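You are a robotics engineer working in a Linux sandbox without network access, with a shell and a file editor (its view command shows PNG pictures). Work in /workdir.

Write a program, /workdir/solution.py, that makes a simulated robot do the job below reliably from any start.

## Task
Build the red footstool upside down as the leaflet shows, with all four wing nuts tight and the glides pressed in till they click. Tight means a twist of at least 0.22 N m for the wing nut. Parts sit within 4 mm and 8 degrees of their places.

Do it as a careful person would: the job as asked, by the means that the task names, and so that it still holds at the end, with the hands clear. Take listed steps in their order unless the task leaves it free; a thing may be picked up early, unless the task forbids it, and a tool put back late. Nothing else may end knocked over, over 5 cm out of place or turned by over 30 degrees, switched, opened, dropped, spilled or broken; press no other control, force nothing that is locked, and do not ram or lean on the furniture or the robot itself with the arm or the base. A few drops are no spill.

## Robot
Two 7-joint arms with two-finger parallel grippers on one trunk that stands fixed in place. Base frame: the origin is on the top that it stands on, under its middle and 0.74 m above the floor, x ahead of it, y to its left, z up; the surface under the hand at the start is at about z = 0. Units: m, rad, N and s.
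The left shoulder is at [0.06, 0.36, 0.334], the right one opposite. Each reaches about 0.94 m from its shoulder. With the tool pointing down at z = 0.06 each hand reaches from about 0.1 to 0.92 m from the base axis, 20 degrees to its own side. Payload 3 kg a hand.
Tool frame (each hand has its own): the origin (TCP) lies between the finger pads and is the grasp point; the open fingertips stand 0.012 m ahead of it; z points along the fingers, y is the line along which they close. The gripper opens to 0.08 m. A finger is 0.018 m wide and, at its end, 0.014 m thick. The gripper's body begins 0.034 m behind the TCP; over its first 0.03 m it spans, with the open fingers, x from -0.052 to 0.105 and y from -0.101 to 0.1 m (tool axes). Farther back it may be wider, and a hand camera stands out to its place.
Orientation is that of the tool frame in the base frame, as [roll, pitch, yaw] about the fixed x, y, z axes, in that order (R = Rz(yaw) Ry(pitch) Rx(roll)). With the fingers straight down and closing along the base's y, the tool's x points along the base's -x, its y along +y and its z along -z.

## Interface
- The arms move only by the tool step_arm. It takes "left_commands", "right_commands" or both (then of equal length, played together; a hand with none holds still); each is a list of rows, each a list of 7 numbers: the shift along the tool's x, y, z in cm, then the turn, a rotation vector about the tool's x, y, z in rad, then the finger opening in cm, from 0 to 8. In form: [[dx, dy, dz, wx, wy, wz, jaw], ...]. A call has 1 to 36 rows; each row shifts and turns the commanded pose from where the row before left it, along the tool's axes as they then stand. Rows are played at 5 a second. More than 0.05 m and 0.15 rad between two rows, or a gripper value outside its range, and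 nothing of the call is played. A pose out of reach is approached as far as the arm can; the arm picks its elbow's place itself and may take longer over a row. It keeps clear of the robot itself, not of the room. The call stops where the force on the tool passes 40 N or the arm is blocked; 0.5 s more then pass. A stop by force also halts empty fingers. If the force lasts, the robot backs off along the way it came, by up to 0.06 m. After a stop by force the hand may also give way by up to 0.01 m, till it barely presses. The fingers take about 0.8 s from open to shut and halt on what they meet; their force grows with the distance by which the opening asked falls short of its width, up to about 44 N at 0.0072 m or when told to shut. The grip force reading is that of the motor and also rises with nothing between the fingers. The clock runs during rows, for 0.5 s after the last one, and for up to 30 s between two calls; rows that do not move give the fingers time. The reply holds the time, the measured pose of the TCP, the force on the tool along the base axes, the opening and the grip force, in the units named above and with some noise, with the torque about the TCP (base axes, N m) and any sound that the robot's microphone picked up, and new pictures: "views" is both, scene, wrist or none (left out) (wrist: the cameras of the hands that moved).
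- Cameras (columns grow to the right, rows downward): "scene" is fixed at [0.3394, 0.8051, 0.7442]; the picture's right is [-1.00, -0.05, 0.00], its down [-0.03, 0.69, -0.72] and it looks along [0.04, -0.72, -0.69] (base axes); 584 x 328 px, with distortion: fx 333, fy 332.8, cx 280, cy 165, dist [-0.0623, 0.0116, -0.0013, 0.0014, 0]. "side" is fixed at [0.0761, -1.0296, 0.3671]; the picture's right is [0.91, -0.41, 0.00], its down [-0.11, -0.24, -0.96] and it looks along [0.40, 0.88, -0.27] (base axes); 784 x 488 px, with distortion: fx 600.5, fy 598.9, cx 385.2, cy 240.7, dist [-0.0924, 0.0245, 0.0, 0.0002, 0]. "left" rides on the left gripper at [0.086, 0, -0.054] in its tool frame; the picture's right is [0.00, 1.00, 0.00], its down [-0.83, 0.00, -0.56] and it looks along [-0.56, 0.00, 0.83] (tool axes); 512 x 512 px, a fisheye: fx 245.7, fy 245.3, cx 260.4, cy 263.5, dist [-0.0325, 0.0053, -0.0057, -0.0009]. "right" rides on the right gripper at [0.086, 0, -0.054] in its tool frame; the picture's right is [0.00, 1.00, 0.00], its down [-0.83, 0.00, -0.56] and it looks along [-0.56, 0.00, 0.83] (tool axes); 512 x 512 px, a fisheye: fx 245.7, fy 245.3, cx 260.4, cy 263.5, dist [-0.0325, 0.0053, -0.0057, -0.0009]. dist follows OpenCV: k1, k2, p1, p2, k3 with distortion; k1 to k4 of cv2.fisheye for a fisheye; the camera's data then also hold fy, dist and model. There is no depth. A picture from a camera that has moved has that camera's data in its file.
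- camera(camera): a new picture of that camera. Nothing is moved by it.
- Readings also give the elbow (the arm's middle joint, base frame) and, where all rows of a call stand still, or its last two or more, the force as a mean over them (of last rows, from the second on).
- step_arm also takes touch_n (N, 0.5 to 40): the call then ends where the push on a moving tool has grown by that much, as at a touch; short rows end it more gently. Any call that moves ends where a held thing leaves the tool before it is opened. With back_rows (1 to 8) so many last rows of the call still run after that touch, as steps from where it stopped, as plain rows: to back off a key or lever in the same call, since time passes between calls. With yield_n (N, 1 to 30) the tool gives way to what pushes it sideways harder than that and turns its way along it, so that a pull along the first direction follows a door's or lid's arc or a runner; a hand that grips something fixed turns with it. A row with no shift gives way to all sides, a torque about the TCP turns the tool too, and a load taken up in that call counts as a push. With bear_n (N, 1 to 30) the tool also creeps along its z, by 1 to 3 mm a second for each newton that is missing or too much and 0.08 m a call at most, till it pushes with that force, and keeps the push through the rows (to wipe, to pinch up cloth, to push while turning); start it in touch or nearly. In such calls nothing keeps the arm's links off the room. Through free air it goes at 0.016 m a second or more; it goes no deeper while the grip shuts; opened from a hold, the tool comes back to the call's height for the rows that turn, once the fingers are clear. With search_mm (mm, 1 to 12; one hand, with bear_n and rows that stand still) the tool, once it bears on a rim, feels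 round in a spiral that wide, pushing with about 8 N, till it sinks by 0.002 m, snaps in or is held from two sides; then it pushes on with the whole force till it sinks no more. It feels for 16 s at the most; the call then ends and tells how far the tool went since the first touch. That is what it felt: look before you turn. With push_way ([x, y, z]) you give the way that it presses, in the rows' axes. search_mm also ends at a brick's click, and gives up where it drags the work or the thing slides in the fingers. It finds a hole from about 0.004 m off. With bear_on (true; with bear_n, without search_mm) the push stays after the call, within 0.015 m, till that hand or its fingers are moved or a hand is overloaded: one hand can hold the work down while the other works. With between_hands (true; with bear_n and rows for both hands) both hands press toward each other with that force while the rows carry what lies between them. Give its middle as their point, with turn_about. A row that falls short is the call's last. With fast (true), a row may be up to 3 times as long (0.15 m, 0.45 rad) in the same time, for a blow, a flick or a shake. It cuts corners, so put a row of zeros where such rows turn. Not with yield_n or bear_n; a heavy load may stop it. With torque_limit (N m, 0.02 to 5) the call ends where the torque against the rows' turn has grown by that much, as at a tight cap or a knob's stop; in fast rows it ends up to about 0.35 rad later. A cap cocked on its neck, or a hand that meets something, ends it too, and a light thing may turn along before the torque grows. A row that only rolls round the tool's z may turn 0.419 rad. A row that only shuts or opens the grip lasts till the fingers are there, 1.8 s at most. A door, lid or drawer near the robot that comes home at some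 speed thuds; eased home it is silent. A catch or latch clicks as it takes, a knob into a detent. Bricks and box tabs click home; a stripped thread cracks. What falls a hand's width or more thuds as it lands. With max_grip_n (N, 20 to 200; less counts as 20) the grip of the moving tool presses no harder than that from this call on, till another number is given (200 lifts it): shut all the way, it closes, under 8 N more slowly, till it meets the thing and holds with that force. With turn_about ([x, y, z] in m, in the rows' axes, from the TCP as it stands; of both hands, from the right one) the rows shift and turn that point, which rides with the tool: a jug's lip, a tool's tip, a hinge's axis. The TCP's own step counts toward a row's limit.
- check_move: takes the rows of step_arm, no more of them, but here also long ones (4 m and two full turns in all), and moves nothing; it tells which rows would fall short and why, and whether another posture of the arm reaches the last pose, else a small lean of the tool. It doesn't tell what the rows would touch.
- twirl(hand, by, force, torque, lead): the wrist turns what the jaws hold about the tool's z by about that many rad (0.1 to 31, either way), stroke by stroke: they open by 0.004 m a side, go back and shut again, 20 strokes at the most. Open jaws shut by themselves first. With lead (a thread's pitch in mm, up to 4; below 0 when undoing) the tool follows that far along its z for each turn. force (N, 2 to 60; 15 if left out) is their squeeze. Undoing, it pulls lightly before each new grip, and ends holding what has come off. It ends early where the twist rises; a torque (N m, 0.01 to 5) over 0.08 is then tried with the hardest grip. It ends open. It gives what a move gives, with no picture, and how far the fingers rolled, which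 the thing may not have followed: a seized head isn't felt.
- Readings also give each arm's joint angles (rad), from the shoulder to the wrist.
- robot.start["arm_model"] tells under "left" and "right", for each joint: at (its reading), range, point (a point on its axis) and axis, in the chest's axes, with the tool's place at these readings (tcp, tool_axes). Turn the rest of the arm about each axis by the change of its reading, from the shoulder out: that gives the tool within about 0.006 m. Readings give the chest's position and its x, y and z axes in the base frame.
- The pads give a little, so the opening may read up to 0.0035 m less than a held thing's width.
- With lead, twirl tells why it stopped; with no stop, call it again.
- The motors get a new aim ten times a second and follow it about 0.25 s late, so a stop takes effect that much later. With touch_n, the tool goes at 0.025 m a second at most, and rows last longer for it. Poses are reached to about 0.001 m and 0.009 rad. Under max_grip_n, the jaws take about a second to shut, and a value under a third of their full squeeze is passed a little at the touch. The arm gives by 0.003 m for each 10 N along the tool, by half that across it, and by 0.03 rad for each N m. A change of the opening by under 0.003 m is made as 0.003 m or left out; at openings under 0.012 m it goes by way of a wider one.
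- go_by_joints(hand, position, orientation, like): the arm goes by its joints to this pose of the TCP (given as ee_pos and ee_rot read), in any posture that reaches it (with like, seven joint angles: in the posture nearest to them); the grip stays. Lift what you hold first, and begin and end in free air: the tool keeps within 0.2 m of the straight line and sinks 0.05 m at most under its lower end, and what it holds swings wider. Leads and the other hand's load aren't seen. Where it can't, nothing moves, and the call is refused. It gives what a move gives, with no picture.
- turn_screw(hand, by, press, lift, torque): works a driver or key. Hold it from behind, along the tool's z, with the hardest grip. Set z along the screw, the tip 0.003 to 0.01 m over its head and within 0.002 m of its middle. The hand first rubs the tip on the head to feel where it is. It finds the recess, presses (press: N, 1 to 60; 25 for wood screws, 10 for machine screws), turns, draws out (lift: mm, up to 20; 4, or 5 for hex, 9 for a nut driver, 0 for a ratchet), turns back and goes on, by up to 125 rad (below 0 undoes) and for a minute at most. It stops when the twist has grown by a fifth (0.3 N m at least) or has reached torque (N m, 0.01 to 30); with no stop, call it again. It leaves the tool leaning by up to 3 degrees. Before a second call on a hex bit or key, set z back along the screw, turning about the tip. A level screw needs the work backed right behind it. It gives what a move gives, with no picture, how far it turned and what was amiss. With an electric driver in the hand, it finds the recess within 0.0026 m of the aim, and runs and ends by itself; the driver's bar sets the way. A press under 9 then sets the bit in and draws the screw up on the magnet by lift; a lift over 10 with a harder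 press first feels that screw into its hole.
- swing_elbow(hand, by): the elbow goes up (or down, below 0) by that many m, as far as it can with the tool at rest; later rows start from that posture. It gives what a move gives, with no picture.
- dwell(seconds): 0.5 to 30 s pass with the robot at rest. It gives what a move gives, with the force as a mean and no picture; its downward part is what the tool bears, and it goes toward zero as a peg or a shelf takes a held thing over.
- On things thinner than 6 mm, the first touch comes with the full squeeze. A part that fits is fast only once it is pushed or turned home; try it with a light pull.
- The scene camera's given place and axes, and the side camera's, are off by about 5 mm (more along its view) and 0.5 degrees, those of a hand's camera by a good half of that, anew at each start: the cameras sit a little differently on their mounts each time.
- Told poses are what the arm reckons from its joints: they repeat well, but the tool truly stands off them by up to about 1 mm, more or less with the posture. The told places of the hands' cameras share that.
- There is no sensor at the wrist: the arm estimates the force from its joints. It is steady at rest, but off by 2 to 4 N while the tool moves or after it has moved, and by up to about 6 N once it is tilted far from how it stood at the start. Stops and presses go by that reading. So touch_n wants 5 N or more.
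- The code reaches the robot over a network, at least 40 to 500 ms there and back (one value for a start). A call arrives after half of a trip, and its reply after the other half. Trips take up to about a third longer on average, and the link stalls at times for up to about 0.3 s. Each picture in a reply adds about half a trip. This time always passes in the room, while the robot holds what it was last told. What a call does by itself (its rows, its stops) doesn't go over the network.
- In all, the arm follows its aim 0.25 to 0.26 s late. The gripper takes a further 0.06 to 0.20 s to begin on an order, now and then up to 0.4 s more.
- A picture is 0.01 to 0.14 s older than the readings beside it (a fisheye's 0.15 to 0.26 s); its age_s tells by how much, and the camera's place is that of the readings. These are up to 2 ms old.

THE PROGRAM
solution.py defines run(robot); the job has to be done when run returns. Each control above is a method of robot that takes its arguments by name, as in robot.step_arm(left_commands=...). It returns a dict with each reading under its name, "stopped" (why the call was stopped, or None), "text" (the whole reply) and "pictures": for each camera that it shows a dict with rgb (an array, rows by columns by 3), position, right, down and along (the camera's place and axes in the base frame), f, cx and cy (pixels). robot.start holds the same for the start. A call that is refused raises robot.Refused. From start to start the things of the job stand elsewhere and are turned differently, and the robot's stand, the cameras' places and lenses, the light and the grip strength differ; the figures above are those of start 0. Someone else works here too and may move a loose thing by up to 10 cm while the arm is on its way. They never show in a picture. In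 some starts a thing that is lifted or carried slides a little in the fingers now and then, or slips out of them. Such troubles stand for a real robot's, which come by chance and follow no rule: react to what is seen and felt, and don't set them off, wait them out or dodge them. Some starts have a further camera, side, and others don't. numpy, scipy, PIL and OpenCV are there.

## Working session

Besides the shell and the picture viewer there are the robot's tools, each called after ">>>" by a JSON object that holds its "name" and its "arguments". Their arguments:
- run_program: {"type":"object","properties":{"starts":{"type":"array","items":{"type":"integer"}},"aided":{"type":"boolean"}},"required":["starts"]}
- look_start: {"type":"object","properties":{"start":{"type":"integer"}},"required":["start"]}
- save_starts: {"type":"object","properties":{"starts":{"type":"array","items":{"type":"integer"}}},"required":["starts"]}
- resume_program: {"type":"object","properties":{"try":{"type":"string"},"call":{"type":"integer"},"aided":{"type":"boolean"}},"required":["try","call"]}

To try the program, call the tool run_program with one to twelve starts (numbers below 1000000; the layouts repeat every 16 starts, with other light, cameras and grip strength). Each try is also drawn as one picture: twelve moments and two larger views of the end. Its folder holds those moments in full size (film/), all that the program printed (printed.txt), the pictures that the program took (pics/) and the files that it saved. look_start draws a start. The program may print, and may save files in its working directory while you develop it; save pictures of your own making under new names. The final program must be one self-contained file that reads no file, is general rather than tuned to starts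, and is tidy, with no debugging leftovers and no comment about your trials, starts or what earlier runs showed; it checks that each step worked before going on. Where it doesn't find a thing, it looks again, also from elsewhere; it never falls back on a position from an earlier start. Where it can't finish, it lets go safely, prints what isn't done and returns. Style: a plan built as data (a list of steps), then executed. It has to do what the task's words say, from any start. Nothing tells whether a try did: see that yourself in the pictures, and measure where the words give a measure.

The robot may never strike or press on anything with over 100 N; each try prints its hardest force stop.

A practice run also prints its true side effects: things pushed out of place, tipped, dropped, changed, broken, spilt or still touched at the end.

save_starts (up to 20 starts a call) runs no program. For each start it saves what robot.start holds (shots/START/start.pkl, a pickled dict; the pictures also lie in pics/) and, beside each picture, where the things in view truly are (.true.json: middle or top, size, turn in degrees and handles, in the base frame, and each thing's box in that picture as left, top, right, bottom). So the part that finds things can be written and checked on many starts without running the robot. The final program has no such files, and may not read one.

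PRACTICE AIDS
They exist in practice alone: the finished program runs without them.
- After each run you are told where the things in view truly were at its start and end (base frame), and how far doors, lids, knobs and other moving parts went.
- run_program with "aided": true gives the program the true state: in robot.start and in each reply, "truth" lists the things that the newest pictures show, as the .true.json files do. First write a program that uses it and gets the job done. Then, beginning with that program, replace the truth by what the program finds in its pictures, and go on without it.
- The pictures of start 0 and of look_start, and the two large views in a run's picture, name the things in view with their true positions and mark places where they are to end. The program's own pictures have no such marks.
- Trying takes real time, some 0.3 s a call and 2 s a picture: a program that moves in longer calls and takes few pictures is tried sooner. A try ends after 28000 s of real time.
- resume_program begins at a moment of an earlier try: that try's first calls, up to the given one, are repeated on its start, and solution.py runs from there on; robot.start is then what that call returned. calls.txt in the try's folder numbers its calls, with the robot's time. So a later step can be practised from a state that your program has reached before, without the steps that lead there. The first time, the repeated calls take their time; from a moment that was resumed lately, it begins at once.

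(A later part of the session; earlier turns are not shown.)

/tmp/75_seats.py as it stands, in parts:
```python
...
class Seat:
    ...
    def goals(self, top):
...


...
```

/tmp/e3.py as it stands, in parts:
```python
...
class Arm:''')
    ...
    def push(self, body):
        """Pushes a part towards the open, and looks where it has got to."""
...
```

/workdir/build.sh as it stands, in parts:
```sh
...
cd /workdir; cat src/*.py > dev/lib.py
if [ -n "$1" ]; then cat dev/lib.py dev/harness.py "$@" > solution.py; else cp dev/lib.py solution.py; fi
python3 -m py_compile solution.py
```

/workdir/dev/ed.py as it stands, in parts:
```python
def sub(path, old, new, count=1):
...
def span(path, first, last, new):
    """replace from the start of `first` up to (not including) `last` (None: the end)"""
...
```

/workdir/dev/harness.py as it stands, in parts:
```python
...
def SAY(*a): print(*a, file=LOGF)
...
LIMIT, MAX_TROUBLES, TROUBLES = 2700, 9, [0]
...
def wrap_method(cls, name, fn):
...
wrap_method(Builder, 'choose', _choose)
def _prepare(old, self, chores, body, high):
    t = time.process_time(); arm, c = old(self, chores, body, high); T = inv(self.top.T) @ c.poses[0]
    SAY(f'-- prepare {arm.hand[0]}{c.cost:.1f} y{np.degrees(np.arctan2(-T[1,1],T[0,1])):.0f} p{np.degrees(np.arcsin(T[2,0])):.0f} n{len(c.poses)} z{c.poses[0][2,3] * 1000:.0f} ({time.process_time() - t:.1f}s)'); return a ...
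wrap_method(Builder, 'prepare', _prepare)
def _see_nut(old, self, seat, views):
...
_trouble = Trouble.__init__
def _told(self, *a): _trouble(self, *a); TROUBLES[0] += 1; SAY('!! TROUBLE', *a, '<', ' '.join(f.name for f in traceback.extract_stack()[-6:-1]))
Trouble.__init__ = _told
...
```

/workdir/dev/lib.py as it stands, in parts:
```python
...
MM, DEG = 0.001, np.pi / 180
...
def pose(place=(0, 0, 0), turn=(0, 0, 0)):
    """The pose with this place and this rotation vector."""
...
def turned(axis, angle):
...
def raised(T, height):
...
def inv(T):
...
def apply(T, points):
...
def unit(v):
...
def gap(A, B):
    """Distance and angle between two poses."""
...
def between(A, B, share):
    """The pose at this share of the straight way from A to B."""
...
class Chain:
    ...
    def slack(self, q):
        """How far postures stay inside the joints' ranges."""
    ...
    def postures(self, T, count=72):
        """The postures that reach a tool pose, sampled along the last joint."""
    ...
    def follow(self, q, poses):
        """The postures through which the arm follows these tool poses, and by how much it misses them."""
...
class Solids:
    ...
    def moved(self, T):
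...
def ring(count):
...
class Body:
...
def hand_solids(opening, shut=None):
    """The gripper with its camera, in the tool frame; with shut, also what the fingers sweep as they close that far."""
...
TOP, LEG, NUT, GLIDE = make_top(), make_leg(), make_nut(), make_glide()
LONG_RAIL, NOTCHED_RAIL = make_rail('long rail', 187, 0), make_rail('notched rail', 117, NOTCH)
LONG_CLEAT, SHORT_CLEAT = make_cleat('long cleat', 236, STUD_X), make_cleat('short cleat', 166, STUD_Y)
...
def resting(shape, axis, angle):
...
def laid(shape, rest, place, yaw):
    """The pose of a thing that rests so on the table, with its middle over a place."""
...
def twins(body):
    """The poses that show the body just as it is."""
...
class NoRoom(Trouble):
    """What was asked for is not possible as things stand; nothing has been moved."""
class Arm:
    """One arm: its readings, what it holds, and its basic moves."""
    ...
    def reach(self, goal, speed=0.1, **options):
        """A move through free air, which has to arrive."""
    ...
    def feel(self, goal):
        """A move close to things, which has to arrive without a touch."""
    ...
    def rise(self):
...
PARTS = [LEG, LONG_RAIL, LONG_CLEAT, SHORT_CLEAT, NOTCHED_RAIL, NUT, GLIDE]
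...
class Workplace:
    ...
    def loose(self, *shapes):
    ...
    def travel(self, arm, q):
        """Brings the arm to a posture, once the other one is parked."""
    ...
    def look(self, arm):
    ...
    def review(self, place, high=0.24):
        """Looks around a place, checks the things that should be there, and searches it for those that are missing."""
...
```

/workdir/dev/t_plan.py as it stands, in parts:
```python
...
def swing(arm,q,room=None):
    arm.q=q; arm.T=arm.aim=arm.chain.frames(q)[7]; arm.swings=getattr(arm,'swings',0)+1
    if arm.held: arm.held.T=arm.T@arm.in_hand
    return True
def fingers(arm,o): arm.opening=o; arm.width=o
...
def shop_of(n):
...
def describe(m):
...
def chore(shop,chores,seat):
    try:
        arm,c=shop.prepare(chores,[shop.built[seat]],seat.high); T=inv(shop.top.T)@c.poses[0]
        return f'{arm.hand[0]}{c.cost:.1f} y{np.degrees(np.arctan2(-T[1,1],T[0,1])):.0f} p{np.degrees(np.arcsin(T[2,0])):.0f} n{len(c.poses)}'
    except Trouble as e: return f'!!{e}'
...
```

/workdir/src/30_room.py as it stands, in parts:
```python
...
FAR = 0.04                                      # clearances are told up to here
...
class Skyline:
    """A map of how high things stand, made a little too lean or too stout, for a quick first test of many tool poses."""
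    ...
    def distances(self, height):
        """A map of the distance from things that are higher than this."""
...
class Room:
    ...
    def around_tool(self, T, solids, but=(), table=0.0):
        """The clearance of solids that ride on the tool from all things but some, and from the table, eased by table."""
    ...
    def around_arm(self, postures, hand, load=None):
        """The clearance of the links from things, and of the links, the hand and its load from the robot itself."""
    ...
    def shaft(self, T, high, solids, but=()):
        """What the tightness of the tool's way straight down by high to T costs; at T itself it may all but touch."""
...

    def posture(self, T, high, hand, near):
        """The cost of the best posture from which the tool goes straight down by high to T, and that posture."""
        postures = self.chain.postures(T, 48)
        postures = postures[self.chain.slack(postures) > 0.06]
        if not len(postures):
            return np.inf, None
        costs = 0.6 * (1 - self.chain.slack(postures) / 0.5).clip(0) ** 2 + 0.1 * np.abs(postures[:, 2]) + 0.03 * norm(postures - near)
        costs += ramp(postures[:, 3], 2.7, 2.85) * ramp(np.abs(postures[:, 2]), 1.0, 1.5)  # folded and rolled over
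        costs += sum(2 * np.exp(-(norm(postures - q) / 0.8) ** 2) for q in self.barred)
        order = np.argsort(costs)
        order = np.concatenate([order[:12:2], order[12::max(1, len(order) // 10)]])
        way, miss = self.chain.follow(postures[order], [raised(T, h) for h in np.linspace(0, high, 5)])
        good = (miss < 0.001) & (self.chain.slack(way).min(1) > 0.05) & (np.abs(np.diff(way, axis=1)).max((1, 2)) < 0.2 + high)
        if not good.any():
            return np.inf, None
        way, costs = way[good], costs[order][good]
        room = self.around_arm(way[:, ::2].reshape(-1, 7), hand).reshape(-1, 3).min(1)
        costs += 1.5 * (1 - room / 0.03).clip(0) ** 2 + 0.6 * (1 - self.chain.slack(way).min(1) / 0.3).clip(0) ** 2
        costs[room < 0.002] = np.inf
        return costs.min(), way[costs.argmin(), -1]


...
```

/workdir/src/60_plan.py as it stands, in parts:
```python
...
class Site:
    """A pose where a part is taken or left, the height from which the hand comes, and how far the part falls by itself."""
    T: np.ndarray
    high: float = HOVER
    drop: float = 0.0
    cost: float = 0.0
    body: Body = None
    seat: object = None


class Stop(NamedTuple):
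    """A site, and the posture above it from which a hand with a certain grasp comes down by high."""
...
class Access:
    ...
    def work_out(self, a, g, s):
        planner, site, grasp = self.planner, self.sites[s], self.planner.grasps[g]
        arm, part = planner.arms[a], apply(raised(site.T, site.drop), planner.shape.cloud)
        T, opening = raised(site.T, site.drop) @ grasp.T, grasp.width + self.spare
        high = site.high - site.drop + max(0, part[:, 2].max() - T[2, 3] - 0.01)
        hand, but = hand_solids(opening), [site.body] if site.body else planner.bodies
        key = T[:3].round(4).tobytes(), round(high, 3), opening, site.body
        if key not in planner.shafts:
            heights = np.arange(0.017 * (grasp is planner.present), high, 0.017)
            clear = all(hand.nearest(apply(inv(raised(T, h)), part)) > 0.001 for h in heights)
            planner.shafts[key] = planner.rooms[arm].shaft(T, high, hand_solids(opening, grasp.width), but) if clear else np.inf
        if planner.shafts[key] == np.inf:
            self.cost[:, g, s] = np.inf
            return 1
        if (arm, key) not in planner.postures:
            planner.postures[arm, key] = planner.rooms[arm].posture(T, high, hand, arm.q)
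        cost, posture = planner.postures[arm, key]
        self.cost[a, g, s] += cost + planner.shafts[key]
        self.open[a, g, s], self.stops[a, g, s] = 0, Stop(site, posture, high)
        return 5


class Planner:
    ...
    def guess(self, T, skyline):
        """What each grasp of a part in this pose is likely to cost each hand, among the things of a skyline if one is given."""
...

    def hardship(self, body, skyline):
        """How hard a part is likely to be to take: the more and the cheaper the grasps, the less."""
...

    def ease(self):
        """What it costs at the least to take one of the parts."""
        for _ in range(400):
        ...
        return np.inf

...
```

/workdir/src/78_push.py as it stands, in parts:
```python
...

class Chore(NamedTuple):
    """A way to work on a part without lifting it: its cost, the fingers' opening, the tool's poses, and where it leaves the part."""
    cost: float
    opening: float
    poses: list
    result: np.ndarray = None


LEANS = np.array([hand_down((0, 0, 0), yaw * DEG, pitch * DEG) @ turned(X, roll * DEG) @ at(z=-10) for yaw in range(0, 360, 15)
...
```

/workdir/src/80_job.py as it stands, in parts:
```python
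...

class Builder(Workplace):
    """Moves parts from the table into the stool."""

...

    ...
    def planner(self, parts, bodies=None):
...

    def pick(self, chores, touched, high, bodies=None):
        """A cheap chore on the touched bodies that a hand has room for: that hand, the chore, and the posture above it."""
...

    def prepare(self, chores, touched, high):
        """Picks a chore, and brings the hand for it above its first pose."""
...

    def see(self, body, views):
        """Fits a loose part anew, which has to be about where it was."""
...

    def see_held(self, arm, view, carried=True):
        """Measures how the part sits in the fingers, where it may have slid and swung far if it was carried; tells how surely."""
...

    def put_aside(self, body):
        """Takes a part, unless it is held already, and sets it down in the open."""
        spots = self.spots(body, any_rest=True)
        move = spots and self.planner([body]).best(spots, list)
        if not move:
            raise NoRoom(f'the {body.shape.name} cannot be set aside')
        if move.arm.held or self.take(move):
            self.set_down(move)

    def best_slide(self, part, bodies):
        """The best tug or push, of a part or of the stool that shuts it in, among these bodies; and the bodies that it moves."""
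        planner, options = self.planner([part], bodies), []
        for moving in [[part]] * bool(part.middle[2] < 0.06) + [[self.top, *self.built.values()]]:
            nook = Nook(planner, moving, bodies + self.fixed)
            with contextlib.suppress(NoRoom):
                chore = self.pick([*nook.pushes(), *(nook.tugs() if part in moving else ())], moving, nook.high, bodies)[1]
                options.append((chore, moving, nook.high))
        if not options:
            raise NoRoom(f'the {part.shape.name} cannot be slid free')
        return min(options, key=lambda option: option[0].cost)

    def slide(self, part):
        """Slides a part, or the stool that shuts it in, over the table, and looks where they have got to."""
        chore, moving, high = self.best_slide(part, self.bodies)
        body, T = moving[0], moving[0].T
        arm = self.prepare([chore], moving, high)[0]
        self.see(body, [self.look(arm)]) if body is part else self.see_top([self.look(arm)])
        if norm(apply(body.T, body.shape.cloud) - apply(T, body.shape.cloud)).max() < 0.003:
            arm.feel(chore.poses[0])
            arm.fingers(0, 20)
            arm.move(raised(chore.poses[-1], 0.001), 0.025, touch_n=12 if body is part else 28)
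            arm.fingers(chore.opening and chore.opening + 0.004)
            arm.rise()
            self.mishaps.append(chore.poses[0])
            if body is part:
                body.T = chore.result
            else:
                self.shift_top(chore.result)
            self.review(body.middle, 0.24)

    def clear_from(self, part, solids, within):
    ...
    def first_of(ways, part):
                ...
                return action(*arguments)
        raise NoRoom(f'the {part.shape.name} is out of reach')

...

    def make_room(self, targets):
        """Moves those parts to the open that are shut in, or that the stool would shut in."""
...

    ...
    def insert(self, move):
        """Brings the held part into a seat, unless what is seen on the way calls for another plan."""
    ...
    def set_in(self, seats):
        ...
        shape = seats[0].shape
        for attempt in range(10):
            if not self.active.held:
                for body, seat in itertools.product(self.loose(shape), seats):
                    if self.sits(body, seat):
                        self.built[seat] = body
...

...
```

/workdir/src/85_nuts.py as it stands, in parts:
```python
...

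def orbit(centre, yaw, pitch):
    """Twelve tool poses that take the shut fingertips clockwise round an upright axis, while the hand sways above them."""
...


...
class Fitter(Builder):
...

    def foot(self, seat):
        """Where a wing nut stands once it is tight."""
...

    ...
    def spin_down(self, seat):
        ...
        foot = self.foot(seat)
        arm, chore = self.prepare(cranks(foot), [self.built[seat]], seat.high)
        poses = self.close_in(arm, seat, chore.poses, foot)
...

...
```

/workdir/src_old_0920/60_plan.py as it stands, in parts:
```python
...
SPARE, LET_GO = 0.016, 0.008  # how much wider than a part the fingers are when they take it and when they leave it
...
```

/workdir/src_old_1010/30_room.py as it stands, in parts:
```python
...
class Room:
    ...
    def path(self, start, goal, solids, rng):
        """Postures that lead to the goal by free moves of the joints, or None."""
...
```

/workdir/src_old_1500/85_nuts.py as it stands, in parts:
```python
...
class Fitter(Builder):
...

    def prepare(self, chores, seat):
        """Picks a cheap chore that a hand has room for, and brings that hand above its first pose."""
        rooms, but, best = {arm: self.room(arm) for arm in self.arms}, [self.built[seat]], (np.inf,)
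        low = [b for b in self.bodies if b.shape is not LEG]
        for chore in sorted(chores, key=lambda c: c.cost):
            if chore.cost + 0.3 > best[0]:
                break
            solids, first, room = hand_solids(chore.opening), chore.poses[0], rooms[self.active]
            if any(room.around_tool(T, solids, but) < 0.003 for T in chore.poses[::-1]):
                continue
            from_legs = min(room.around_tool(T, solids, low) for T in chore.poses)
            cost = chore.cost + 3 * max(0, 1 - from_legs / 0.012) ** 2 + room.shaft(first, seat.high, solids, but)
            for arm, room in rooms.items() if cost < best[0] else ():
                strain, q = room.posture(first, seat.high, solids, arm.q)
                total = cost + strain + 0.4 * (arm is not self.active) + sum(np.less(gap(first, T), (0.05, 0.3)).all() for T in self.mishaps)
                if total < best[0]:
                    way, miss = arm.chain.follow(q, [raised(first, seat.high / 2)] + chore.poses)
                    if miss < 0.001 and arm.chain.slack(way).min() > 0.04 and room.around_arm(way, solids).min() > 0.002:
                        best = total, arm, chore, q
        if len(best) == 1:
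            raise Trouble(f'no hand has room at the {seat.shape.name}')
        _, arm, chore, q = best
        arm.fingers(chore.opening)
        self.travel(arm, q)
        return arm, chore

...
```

```bash
cd /workdir; cp -r src src_old_1630_fingerpush; grep -n "def resting" -A8 src/*.py; grep -n "def laid" -A8 src/*.py; grep -n "^RESTS" -B1 -A8 src/*.py;  grep -n "def twins" -A14 src/*.py; grep -n "class Body" -A16 src/*.py; grep -n "class Shape" -A32 src/*.py; grep -n "^ROUND\|^LONG_PARTS\|^STOCK" -A1 src/*.py
```

```text
src/45_find.py:119:def resting(shape, axis, angle):
src/45_find.py-120-    T = turned(axis, angle * DEG)
src/45_find.py-121-    return raised(T, -apply(T, shape.cloud)[:, 2].min())
src/45_find.py-122-
src/45_find.py-123-
src/45_find.py-124-UPRIGHT, ROUND = np.eye(4), range(0, 360, 30)
src/45_find.py-125-RESTS = {shape: [UPRIGHT] + [resting(shape, X, angle) for angle in angles] for shape, angles in (
src/45_find.py-126-    (LONG_RAIL, (90, -90, 180)), (NOTCHED_RAIL, (90, -90, 180)), (LONG_CLEAT, (90, -90)), (SHORT_CLEAT, (90, -90)), (NUT, (85, -85)))}
src/45_find.py-127-RESTS[GLIDE] = [UPRIGHT] + [resting(GLIDE, Y, angle) for angle in (50, 90, 180)]
src/45_find.py:133:def laid(shape, rest, place, yaw):
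src/45_find.py-134-    """The pose of a thing that rests so on the table, with its middle over a place."""
src/45_find.py-135-    return pose((*place[:2], 0), Z * yaw * DEG) @ pose(apply(rest, shape.middle) * (-1, -1, 0)) @ rest
src/45_find.py-136-
src/45_find.py-137-
src/45_find.py-138-def on_table(body):
src/45_find.py-139-    """Whether the body lies on the table in one of its usual resting poses."""
src/45_find.py-140-    level = twins(body)[0][2]
src/45_find.py-141-    return any(np.abs((level - rest[2]) * (1, 1, 1, 10)).max() < 0.012 for rest in RESTS.get(body.shape, [UPRIGHT]))
src/45_find.py-124-UPRIGHT, ROUND = np.eye(4), range(0, 360, 30)
src/45_find.py:125:RESTS = {shape: [UPRIGHT] + [resting(shape, X, angle) for angle in angles] for shape, angles in (
src/45_find.py-126-    (LONG_RAIL, (90, -90, 180)), (NOTCHED_RAIL, (90, -90, 180)), (LONG_CLEAT, (90, -90)), (SHORT_CLEAT, (90, -90)), (NUT, (85, -85)))}
src/45_find.py:127:RESTS[GLIDE] = [UPRIGHT] + [resting(GLIDE, Y, angle) for angle in (50, 90, 180)]
src/45_find.py-128-STOCK = {TOP: 1, LEAFLET: 1, PLATE: 1, LEG: 4, LONG_RAIL: 2, BAR: 1, LONG_CLEAT: 1, SHORT_CLEAT: 1, NOTCHED_RAIL: 2, NUT: 4, GLIDE: 4}
src/45_find.py-129-PROBES = {shape: probes_of(shape) for shape in STOCK}
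src/45_find.py-130-ON_TABLE, ANYHOW = leeway((3, 3, 0.1), (0.05, 0.05, 3)), leeway(3, 4)
src/45_find.py-131-
src/45_find.py-132-
src/45_find.py-133-def laid(shape, rest, place, yaw):
src/45_find.py-134-    """The pose of a thing that rests so on the table, with its middle over a place."""
src/45_find.py-135-    return pose((*place[:2], 0), Z * yaw * DEG) @ pose(apply(rest, shape.middle) * (-1, -1, 0)) @ rest
src/45_find.py:144:def twins(body):
src/45_find.py-145-    """The poses that show the body just as it is."""
src/45_find.py-146-    if body.shape is GLIDE:
src/45_find.py-147-        level = body.T @ turned(Z, np.arctan2(-body.T[2, 1], -body.T[2, 0]))
src/45_find.py-148-        return [level @ turned(Z, a * DEG) for a in range(0, 360, 15)]
src/45_find.py-149-    if body.shape in (LONG_CLEAT, SHORT_CLEAT):
src/45_find.py-150-        return sorted([body.T, body.T @ at(z=CLEAT_TOP) @ turned(X, np.pi)], key=lambda T: -T[2, 2])
src/45_find.py-151-    return [body.T]
src/45_find.py-152-
src/45_find.py-153-
src/45_find.py-154-def overlap(a, b):
src/45_find.py-155-    """The share of one body's surface that lies well inside the other."""
src/45_find.py-156-    if norm(a.middle - b.middle) > a.shape.radius + b.shape.radius:
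src/45_find.py-157-        return 0.0
src/45_find.py-158-    return max((q.shape.solids.distance(apply(inv(q.T) @ p.T, (p.shape.cloud - 0.002 * p.shape.normals)[::5])) < 0).mean()
src/20_shapes.py:214:class Body:
src/20_shapes.py-215-    shape: Shape
src/20_shapes.py-216-    T: np.ndarray
src/20_shapes.py-217-    score: float = 0.0
src/20_shapes.py-218-
src/20_shapes.py-219-    @property
src/20_shapes.py-220-    def middle(self):
src/20_shapes.py-221-        return apply(self.T, self.shape.middle)
src/20_shapes.py-222-
src/20_shapes.py-223-
src/20_shapes.py-224-def hand_solids(opening, shut=None):
src/20_shapes.py-225-    """The gripper with its camera, in the tool frame; with shut, also what the fingers sweep as they close that far."""
src/20_shapes.py-226-    inner, outer = (opening if shut is None else shut) / MM / 2, opening / MM / 2
src/20_shapes.py-227-    camera = at(91, 0, -63) @ turned(Y, -34 * DEG)
src/20_shapes.py-228-    pieces = [box(47, 206, (-108, -34)), box(64, 120, (-108, -62)), box((-53, -20), 30, (-78, -41)),
src/20_shapes.py-229-              box(28, 28, 25, camera), box(60, 12, 10, at(55, 0, -82) @ turned(Y, -22 * DEG)), rod(90, (-160, -104))]
src/20_shapes.py-230-    for s in (-1, 1):
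src/20_shapes.py:167:class Shape:
src/20_shapes.py-168-    """A kind of thing: its solids for collisions, and its edges and round stretches for the cameras."""
src/20_shapes.py-169-
src/20_shapes.py-170-    def __init__(self, name, colour, pieces, edges=(), girths=(), step=0.004):
src/20_shapes.py-171-        self.name, self.colour, self.solids = name, colour, Solids(pieces)
src/20_shapes.py-172-        self.edges, self.girths = Edge(*map(np.array, zip(*edges))) if edges else None, None
src/20_shapes.py-173-        if girths:
src/20_shapes.py-174-            self.girths = Girth(*map(np.array, zip(*girths)))
src/20_shapes.py-175-        self.cloud, self.normals = self.solids.surface(step)
src/20_shapes.py-176-        self.middle = (self.cloud.min(0) + self.cloud.max(0)) / 2
src/20_shapes.py-177-        self.radius = norm(self.cloud - self.middle).max()
src/20_shapes.py-178-
src/20_shapes.py-179-    def lines(self, eye):
src/20_shapes.py-180-        """The edges that face the eye: points, directions, ways out, whether on the outline, and inner colours."""
src/20_shapes.py-181-        e, g = self.edges, self.girths
src/20_shapes.py-182-        facing = np.stack([(unit(eye - e.point) * n).sum(1) for n in (e.face, e.flank)])
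src/20_shapes.py-183-        rim = facing.min(0) < 0
src/20_shapes.py-184-        colour = np.where(rim | (e.colour != 'own'), e.colour, 'any')
src/20_shapes.py-185-        parts = [[a[facing.max(0) > 0.08] for a in (e.point, e.way, e.out, rim, colour)]]
src/20_shapes.py-186-        if g is not None:
src/20_shapes.py-187-            above = ((eye - g.point) * g.axis).sum(1)
src/20_shapes.py-188-            aside = eye - g.point - above[:, None] * g.axis
src/20_shapes.py-189-            cos = ((g.radius + g.slope * above) / np.maximum(norm(aside), 1e-9)).clip(-1, 1)[:, None]
src/20_shapes.py-190-            for side in (-1, 1):
src/20_shapes.py-191-                out = unit(aside) * cos + side * np.cross(g.axis, unit(aside)) * np.sqrt(1 - cos ** 2)
src/20_shapes.py-192-                columns = g.point + out * g.radius[:, None], unit(g.axis + out * g.slope[:, None]), out, above < 9, g.colour
src/20_shapes.py-193-                parts.append([a[np.abs(cos[:, 0]) < 0.9] for a in columns])
src/20_shapes.py-194-        return [np.concatenate(column) for column in zip(*parts)]
src/20_shapes.py-195-
src/20_shapes.py-196-
src/20_shapes.py-197-class Assembly:
src/20_shapes.py-198-    """Several bodies as one shape for the cameras, in the frame of the first."""
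src/20_shapes.py-199-
src/25_parts.py:112:LONG_PARTS = (LONG_RAIL, NOTCHED_RAIL, LONG_CLEAT, SHORT_CLEAT)
src/25_parts.py-113-PLATE = make_board('holder plate', PLATE_SIDE, PLATE_SIDE, PLATE_TOP, [
--
src/45_find.py:128:STOCK = {TOP: 1, LEAFLET: 1, PLATE: 1, LEG: 4, LONG_RAIL: 2, BAR: 1, LONG_CLEAT: 1, SHORT_CLEAT: 1, NOTCHED_RAIL: 2, NUT: 4, GLIDE: 4}
src/45_find.py-129-PROBES = {shape: probes_of(shape) for shape in STOCK}
```

```bash
cd /workdir; git status >/dev/null 2>&1; rm src/78_push.py; cat > src/78_rake.py <<'EOF'


# ---------------------------------------------------------------- raking a part out of a nook with the end of another

RAKES = {shape: resting(shape, Y, 90) for shape in (LONG_RAIL, LONG_CLEAT, SHORT_CLEAT)}


class Nook:
    """The pushes that bring a part which is shut in towards the open."""

    def __init__(self, planner):
        self.planner, self.part, self.room = planner, planner.bodies[0], planner.rooms[planner.active]
        others = [b for b in self.room.bodies if b is not self.part]
        self.skyline, self.centre = Skyline(others, planner.arms, stout=True), self.part.middle * (1, 1, 0)
        self.taken = (Skyline(others, []).full > 0.003) | ndimage.binary_erosion(Skyline([], planner.arms).full, iterations=6)
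        self.taken[:self.skyline.cells(-0.03 * X)[0]] = True
        self.tall, self.cloud = self.skyline.distances(0.04).clip(max=0.12), apply(self.part.T, self.part.shape.cloud)
        self.pushes = sorted(self.useful_pushes(), key=lambda push: push[0])[:60]

    def clash(self, shift):
        """On how many cells of the map the part runs into things when it is shifted so."""
        cells = self.skyline.cells(apply(shift, self.cloud))
        return len(np.unique(np.ravel_multi_index(cells, Skyline.SIZE)[self.taken[cells]]))

    def hardship(self, shift):
        """How hard the part is to take after a shift, and how far from the open: the more and the cheaper the grasps, the less."""
        costs = [self.planner.guess(T, self.skyline) + self.planner.costs for T in twins(Body(self.part.shape, shift @ self.part.T))[:12]]
        room = self.tall[self.skyline.cells(apply(shift, self.cloud))]
        return -np.log(np.exp(-np.array(costs)).sum() + 1e-4) - 25 * (room.mean() + room.max())

    def useful_pushes(self):
        """For each its cost, its way, where across and along that it meets the part, its length, and where it leaves the part."""
        local, radius = self.cloud - self.centre, self.part.shape.radius
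        axis, hardship, clash = np.linalg.svd(local[:, :2], False)[2][0], self.hardship(np.eye(4)), self.clash(np.eye(4))
        for way in apply(turned(Z, np.arctan2(axis[1], axis[0])), ring(4 if radius > 0.03 else 24)):
            across = np.cross(Z, way)
            steps = int(np.abs(local @ across).max() / 0.025)
            for aside in np.arange(-steps, steps + 1) * 0.022:
                behind = (local[np.abs(local @ across - aside) < 0.005] @ way).min(initial=0)
                point, swing = self.centre + across * aside + way * behind, -aside / (aside ** 2 + behind ** 2 + radius ** 2 / 3)
                for length in (0.025, 0.045, 0.07, 0.1, 0.14):
                    shifts = [pose(point + way * s, Z * swing * s) @ pose(-point) for s in np.arange(length, 0, -0.015)]
                    if max(map(self.clash, shifts)) > clash + 2 or abs(swing * length) > 0.6:
                        break
                    gain = hardship - self.hardship(shifts[0])
                    if gain > 0.6:
                        yield 20 - gain + 25 * length, way, aside, behind, length, shifts[0] @ self.part.T

    def sites(self, rake):
        """Where a rake that hangs end down has room to come down behind the part and to push it."""
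        local = self.cloud - self.centre
        for (cost, way, aside, behind, length, result), quarter in itertools.product(self.pushes, range(0, 360, 90)):
            T, across = laid(rake, RAKES[rake], (0, 0), np.arctan2(way[1], way[0]) / DEG + quarter), np.cross(Z, way)
            depth, width = (apply(T, rake.solids.corners) @ np.column_stack([way, across])).max(0)
            middle = aside + np.sign(aside) * (width - 0.005)
            start = (local[np.abs(local @ across - middle) < width + 0.004] @ way).min() - 0.005
            T, slide = pose(self.centre + across * middle + way * (start - depth)) @ T, way * (length + behind - start)
            if all(self.room.around_tool(pose(slide * share + 0.004 * Z) @ T, rake.solids, [self.part], FAR) > 0.003
                   for share in np.linspace(0, 1, int(length / 0.03) + 2)):
                yield Site(T, 0.07, 0.004, cost + 150 * max(0, 0.014 - width), slide=slide, result=result)
EOF
cat > /tmp/e.py <<'EOF'
from ed import *
span('src/60_plan.py', '    def hardship(self, body, skyline):', '    def ease', '')
sub('src/60_plan.py', '''    seat: object = None
''', '''    seat: object = None
    slide: np.ndarray = None   # the part is moved on from here by that much, as a rake
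    result: np.ndarray = None  # and leaves the part that it pushes in this pose
''')
sub('src/60_plan.py', '''        cost, posture = planner.postures[arm, key]
''', '''        cost, posture = planner.postures[arm, key]
        if site.slide is not None and cost < np.inf:
            room, poses = planner.rooms[arm], [pose(site.slide * share) @ T for share in np.linspace(0, 1, 5)]
            poses, load = [raised(T, high / 2), *poses, raised(poses[-1], high)], planner.shape.solids.moved(inv(grasp.T))
            cost += 0 if room.lets(posture, poses, hand, load) and min(room.around_tool(P, hand) for P in poses) > 0.01 else np.inf
''')
sub('src/30_room.py', '''    def posture(self, T, high, hand, near):''', '''    def lets(self, q, poses, hand, load=None):
        """Whether the arm has room to follow these tool poses from a posture."""
        way, miss = self.chain.follow(q, poses)
        return miss < 0.001 and self.chain.slack(way).min() > 0.04 and self.around_arm(way, hand, load).min() > 0.002

    def posture(self, T, high, hand, near):''')
sub('src/80_job.py', '''class Builder(Workplace):''', '''class Builder(Workplace):''')
span('src/80_job.py', '    def pick(self, chores', '    def see(self, body, views):', '')
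span('src/80_job.py', '    def put_aside(self, body):', '    def make_room', '''    def put_aside(self, body):
        """Takes a part, unless one is held already, and sets it down in the open."""
        body = self.active.held or body
        spots = self.spots(body, any_rest=True)
        move = spots and self.planner([body]).best(spots, list)
        if not move:
            raise NoRoom(f'the {body.shape.name} cannot be set aside')
        if move.arm.held or self.take(move):
            self.set_down(move)

    def rake(self, part):
        """Pushes a part towards the open with the end of a rail or a cleat, and looks where it has got to."""
        nook = Nook(self.planner([part]))
        options = (([b for b in self.loose(shape) if b is not part], list(nook.sites(shape))) for shape in RAKES)
        move = next(filter(None, (rakes and sites and self.planner(rakes).best(sites, list) for rakes, sites in options)), None)
        if not move:
            raise NoRoom(f'the {part.shape.name} cannot be raked out')
        arm, site = move.arm, move.goal.site
        if not self.take(move):
            return
        self.travel(arm, move.goal.posture)
        self.see_held(arm, self.look(arm))
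        goal = raised(site.T, site.drop) @ inv(arm.in_hand)
        if np.less(gap(goal, site.T @ move.grasp.T), (0.03, 0.15)).all():
            arm.reach(raised(goal, move.goal.high), 0.05)
            arm.feel(goal)
            arm.move(pose(site.slide) @ goal, 0.025, touch_n=10)
            arm.move(pose(unit(site.slide) * -0.004) @ arm.aim)
            arm.rise()
            part.T = site.result
            self.mishaps.append(goal)
        self.put_aside(arm.held)
        self.review(part.middle)

    def loosen(self, part):
        """Takes a step towards getting a part into the open: sets it or a neighbour aside, or rakes it out."""
        ways = [(part.shape.solids.distance(apply(inv(part.T) @ b.T, b.shape.cloud)).min(), self.put_aside, b) for b in self.loose(*PARTS)]
        for distance, action, body in sorted(ways + [(0.04, self.rake, part)], key=lambda way: (way[2] is not part or way[1] == self.rake, way[0])):
            if distance < 0.15 and (body is self.active.held or not self.active.held):
                with contextlib.suppress(NoRoom):
                    return action(body)
        raise NoRoom(f'the {part.shape.name} is out of reach')

''')
span('src/80_job.py', '''        ways = [(part.shape.solids''', '''        raise NoRoom(f'the {part.shape.name} is out of reach')''', '''        gaps = {b: part.shape.solids.distance(apply(inv(part.T) @ b.T, b.shape.cloud)).min() for b in self.loose(*PARTS)} | {part: -1}
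        ways = [(gaps[b], self.put_aside, b) for b in gaps if gaps[b] < 0.15] + [(0.04, self.rake, part)]
        for _, action, body in sorted(ways, key=lambda way: way[0]):
            with contextlib.suppress(NoRoom):
                return action(body)
            if self.active.held:
                break
''')
sub('src/80_job.py', '''        for attempt in range(10):
            if not self.active.held:''', '''        for attempt in range(10):
            if self.active.held and self.active.held.shape is not shape:
                self.put_aside(self.active.held)
            if not self.active.held:''')
sub('src/85_nuts.py', '''def orbit(centre''', '''class Chore(NamedTuple):
    """A way to work on a part that has been set in: its cost, the fingers' opening, and the tool's poses."""
    cost: float
    opening: float
    poses: list


def orbit(centre''')
sub('src/85_nuts.py', '''    def foot(self, seat):''', '''    def prepare(self, chores, seat):
        """Picks a cheap chore on the part in a seat that a hand has room for, and brings that hand above its first pose."""
        rooms, best, touched = {arm: self.room(arm) for arm in self.arms}, (np.inf,), [self.built[seat]]
        low = [b for b in self.bodies if b.shape is not LEG] + touched
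        for chore in sorted(chores, key=lambda c: c.cost):
            if chore.cost + 0.3 > best[0]:
                break
            solids, first, room = hand_solids(chore.opening), chore.poses[0], rooms[self.active]
            if any(room.around_tool(T, solids, touched) < 0.003 for T in chore.poses[::-1]):
                continue
            from_legs = min(room.around_tool(T, solids, low) for T in chore.poses)
            cost = chore.cost + 3 * max(0, 1 - from_legs / 0.012) ** 2 + room.shaft(first, seat.high, solids, touched)
            for arm, room in rooms.items() if cost < best[0] else ():
                strain, q = room.posture(first, seat.high, solids, arm.q)
                total = cost + strain + 0.4 * (arm is not self.active) + sum(np.less(gap(first, T), (0.05, 0.3)).all() for T in self.mishaps)
                if total < best[0] and room.lets(q, [raised(first, seat.high / 2)] + chore.poses, solids):
                    best = total, arm, chore, q
        if len(best) == 1:
            raise NoRoom(f'no hand has room at the {seat.shape.name}')
        _, arm, chore, q = best
        arm.fingers(chore.opening)
        self.travel(arm, q)
        return arm, chore

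    def foot(self, seat):''')
sub('src/85_nuts.py', ", [self.built[seat]], seat.high)", ", seat)", 9)
sub('dev/harness.py', "def _prepare(old, self, chores, body, high):", "def _prepare(old, self, chores, seat):")
sub('dev/harness.py', "old(self, chores, body, high)", "old(self, chores, seat)")
sub('dev/harness.py', "wrap_method(Builder, 'prepare', _prepare)", '''wrap_method(Fitter, 'prepare', _prepare)
def _best(old, self, goals, spots):
    t = time.process_time(); m = old(self, goals, spots)
    if not goals[0].seat: SAY(f'-- {"rake" if goals[0].slide is not None else "aside"} {self.shape.name}: {m and describe(m)} ({time.process_time() - t:.1f}s)', *((m.goal.site.slide / MM, 'result', m.goal.site.result[:3, 3] / MM) if m and goals[0].slide is not None else ()))
    return m
wrap_method(Planner, 'best', _best)
def _loosen(old, self, part): SAY('-- loosen', part.shape.name, part.middle / MM); return old(self, part)
wrap_method(Builder, 'loosen', _loosen)''')
sub('dev/harness.py', "def _told(self, *a): _trouble(self, *a); TROUBLES[0] += 1;", "def _told(self, *a): _trouble(self, *a); TROUBLES[0] += not isinstance(self, NoRoom);")
sub('dev/t_plan.py', "shop.prepare(chores,[shop.built[seat]],seat.high)", "shop.prepare(chores,seat)")
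EOF
cd dev; PYTHONPATH=. python3 /tmp/e.py; cd ..; ./build.sh dev/tail.py; cd dev
cat > t_push.py <<'EOF'
import sys; sys.path.insert(0,'/workdir/dev')
from t_plan import *
def fake(shop,log):
    def take(m):
        arm,b=m.arm,m.start.site.body; b.T=m.start.site.T
        arm.fingers(m.grasp.width+SPARE); shop.travel(arm,m.start.posture)
        arm.fingers(m.grasp.width); arm.held,arm.in_hand=b,inv(m.grasp.T); b.T=arm.T@arm.in_hand
        s=m.goal.site; log.append(f'{"aside" if s.slide is None else "rake"} {b.shape.name} {m.start.site.T[:2,3].round(2)} {describe(m)} -> {s.T[:2,3].round(2)}'+('' if s.slide is None else f' by {(s.slide[:2]*1000).round()} result {s.result[:2,3].round(2)} turn {gap(shop.now.T,s.result)[1]/DEG:.0f}')+f' t{time.time()-t0:.0f}')
        return True
    def set_down(m):
        arm=m.arm; b=arm.held; shop.travel(arm,m.goal.posture); arm.held=None; b.T=m.goal.site.T; arm.fingers(m.grasp.width+LET_GO)
    def loosen(part,old=shop.loosen):
        shop.now=part; log.append(f'loosen {part.shape.name} {part.middle[:2].round(2)}')
        try: old(part)
        except NoRoom as e: log.append(f'!!{e}'); raise
    t0=time.time()
    shop.take,shop.set_down,shop.loosen=take,set_down,loosen
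    shop.look=lambda arm:None; shop.see_held=lambda *a:1; shop.review=lambda *a:None
def move(arm,goal,*a,**k):
    q=arm.chain.follow(arm.q,[between(arm.T,goal,s) for s in (.25,.5,.75,1)])[0][-1]; c=arm.ceiling; arm.swing(q); arm.ceiling=c; return {'stopped':None}
Arm.move=move
def room_made(shop):
    log=[]; fake(shop,log)
    for _ in range(4):
        try: shop.make_room([TOP]); break
        except Trouble as e: log.append(f'!!{e}')
    return log
if __name__=='__main__':
  for n in map(int,sys.argv[1:]):
    t=time.time(); log=room_made(shop_of(n)); print(n,f'{time.time()-t:.0f}s','\n    '.join(log),flush=True)
EOF
sed -i 's/arm.q=q; arm.T=arm.aim=arm.chain.frames(q)\[7\];/arm.q=q; arm.T=arm.aim=arm.chain.frames(q)[7]; arm.ceiling=arm.T[2,3];/' t_plan.py
export OMP_NUM_THREADS=1; (timeout 550 python3 t_push.py 3 15 6 8 > /tmp/a.txt 2>&1 &  timeout 550 python3 t_push.py 10 12 1 > /tmp/b.txt 2>&1; wait); cat /tmp/a.txt /tmp/b.txt | cut -c1-220
```

```text
3 81s loosen leg [0.5  0.02]
    aside glide [ 0.52 -0.12] l1.2 x-0 z9 p180 SPOT tilt180 z22 -> [0.54 0.54] t2
    loosen leg [0.5  0.02]
    rake long rail [ 0.49 -0.38] r12.2 x-15 z41 p-40 d4 SPOT tilt90 z94 -> [ 0.46 -0.01] by [38. -0.] result [0.52 0.1 ] turn 0 t10
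    loosen short cleat [ 0.05 -0.21]
    !!the short cleat is out of reach
15 48s loosen wing nut [ 0.14 -0.25]
    rake long rail [ 0.47 -0.39] l11.3 x-22 z41 p-40 d4 SPOT tilt90 z94 -> [ 0.12 -0.27] by [-39.  98.] result [ 0.1  -0.15] turn 0 t16
    loosen glide [0.13 0.01]
    aside glide [0.13 0.01] l1.1 x0 z24 p-0 SPOT tilt0 z0 -> [0.6  0.56] t35
6 404s loosen wing nut [0.16 0.3 ]
    aside glide [0.21 0.37] r2.4 x0 z25 p-10 SPOT tilt0 z0 -> [ 0.46 -0.56] t61
    loosen wing nut [0.16 0.3 ]
    aside glide [0.24 0.25] r0.5 x0 z24 p-0 SPOT tilt0 z0 -> [ 0.6  -0.48] t131
    loosen wing nut [0.16 0.3 ]
    aside glide [0.24 0.34] r2.0 x-0 z9 p180 SPOT tilt180 z22 -> [ 0.56 -0.56] t200
    loosen wing nut [0.16 0.3 ]
    aside glide [0.13 0.19] r0.4 x0 z24 p-0 SPOT tilt0 z0 -> [ 0.38 -0.58] t278
    loosen wing nut [0.16 0.3 ]
    aside wing nut [0.22 0.43] l3.2 x0 z16 p40 SPOT tilt0 z0 -> [0.2  0.56] t346
    loosen wing nut [0.16 0.3 ]
    rake long cleat [ 0.14 -0.2 ] l11.1 x-95 z15 p-20 d4 SPOT tilt90 z118 -> [0.14 0.32] by [ 83. -76.] result [0.23 0.23] turn 0 t397
10 60s loosen short cleat [ 0.19 -0.29]
    aside notched rail [ 0.24 -0.41] r5.1 x-40 z30 p-20 SPOT tilt0 z0 -> [0.32 0.3 ] t4
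    loosen short cleat [ 0.19 -0.29]
    rake long cleat [ 0.29 -0.6 ] r15.8 x-95 z15 p20 d4 SPOT tilt90 z118 -> [ 0.17 -0.19] by [  14. -144.] result [ 0.2  -0.43] turn 0 t52
12 291s loosen leg [0.44 0.16]
    aside leg [0.49 0.18] l0.4 x0 z152 p-0 SPOT tilt0 z0 -> [0.56 0.54] t1
    loosen leg [0.44 0.16]
    aside glide [0.49 0.32] r1.1 x0 z25 p-10 SPOT tilt0 z0 -> [ 0.6 -0.4] t6
    loosen leg [0.44 0.16]
    aside leg [0.57 0.37] r1.7 x0 z152 p30 SPOT tilt0 z0 -> [ 0.4  -0.58] t13
    loosen leg [0.44 0.16]
    !!the leg is out of reach
    loosen wing nut [0.18 0.39]
    !!the left arm finds no free path
    loosen leg [0.44 0.16]
    !!the leg is out of reach
    loosen wing nut [0.18 0.39]
    !!the left arm finds no free path
    loosen leg [0.44 0.16]
    !!the leg is out of reach
    loosen wing nut [0.18 0.39]
    !!the left arm finds no free path
    loosen leg [0.44 0.16]
    !!the leg is out of reach
    loosen wing nut [0.18 0.39]
    !!the left arm finds no free path
1 14s loosen short cleat [ 0.19 -0.31]
    aside short cleat [ 0.19 -0.31] l2.7 x65 z14 p10 SPOT tilt0 z0 -> [0.6  0.38] t6
```

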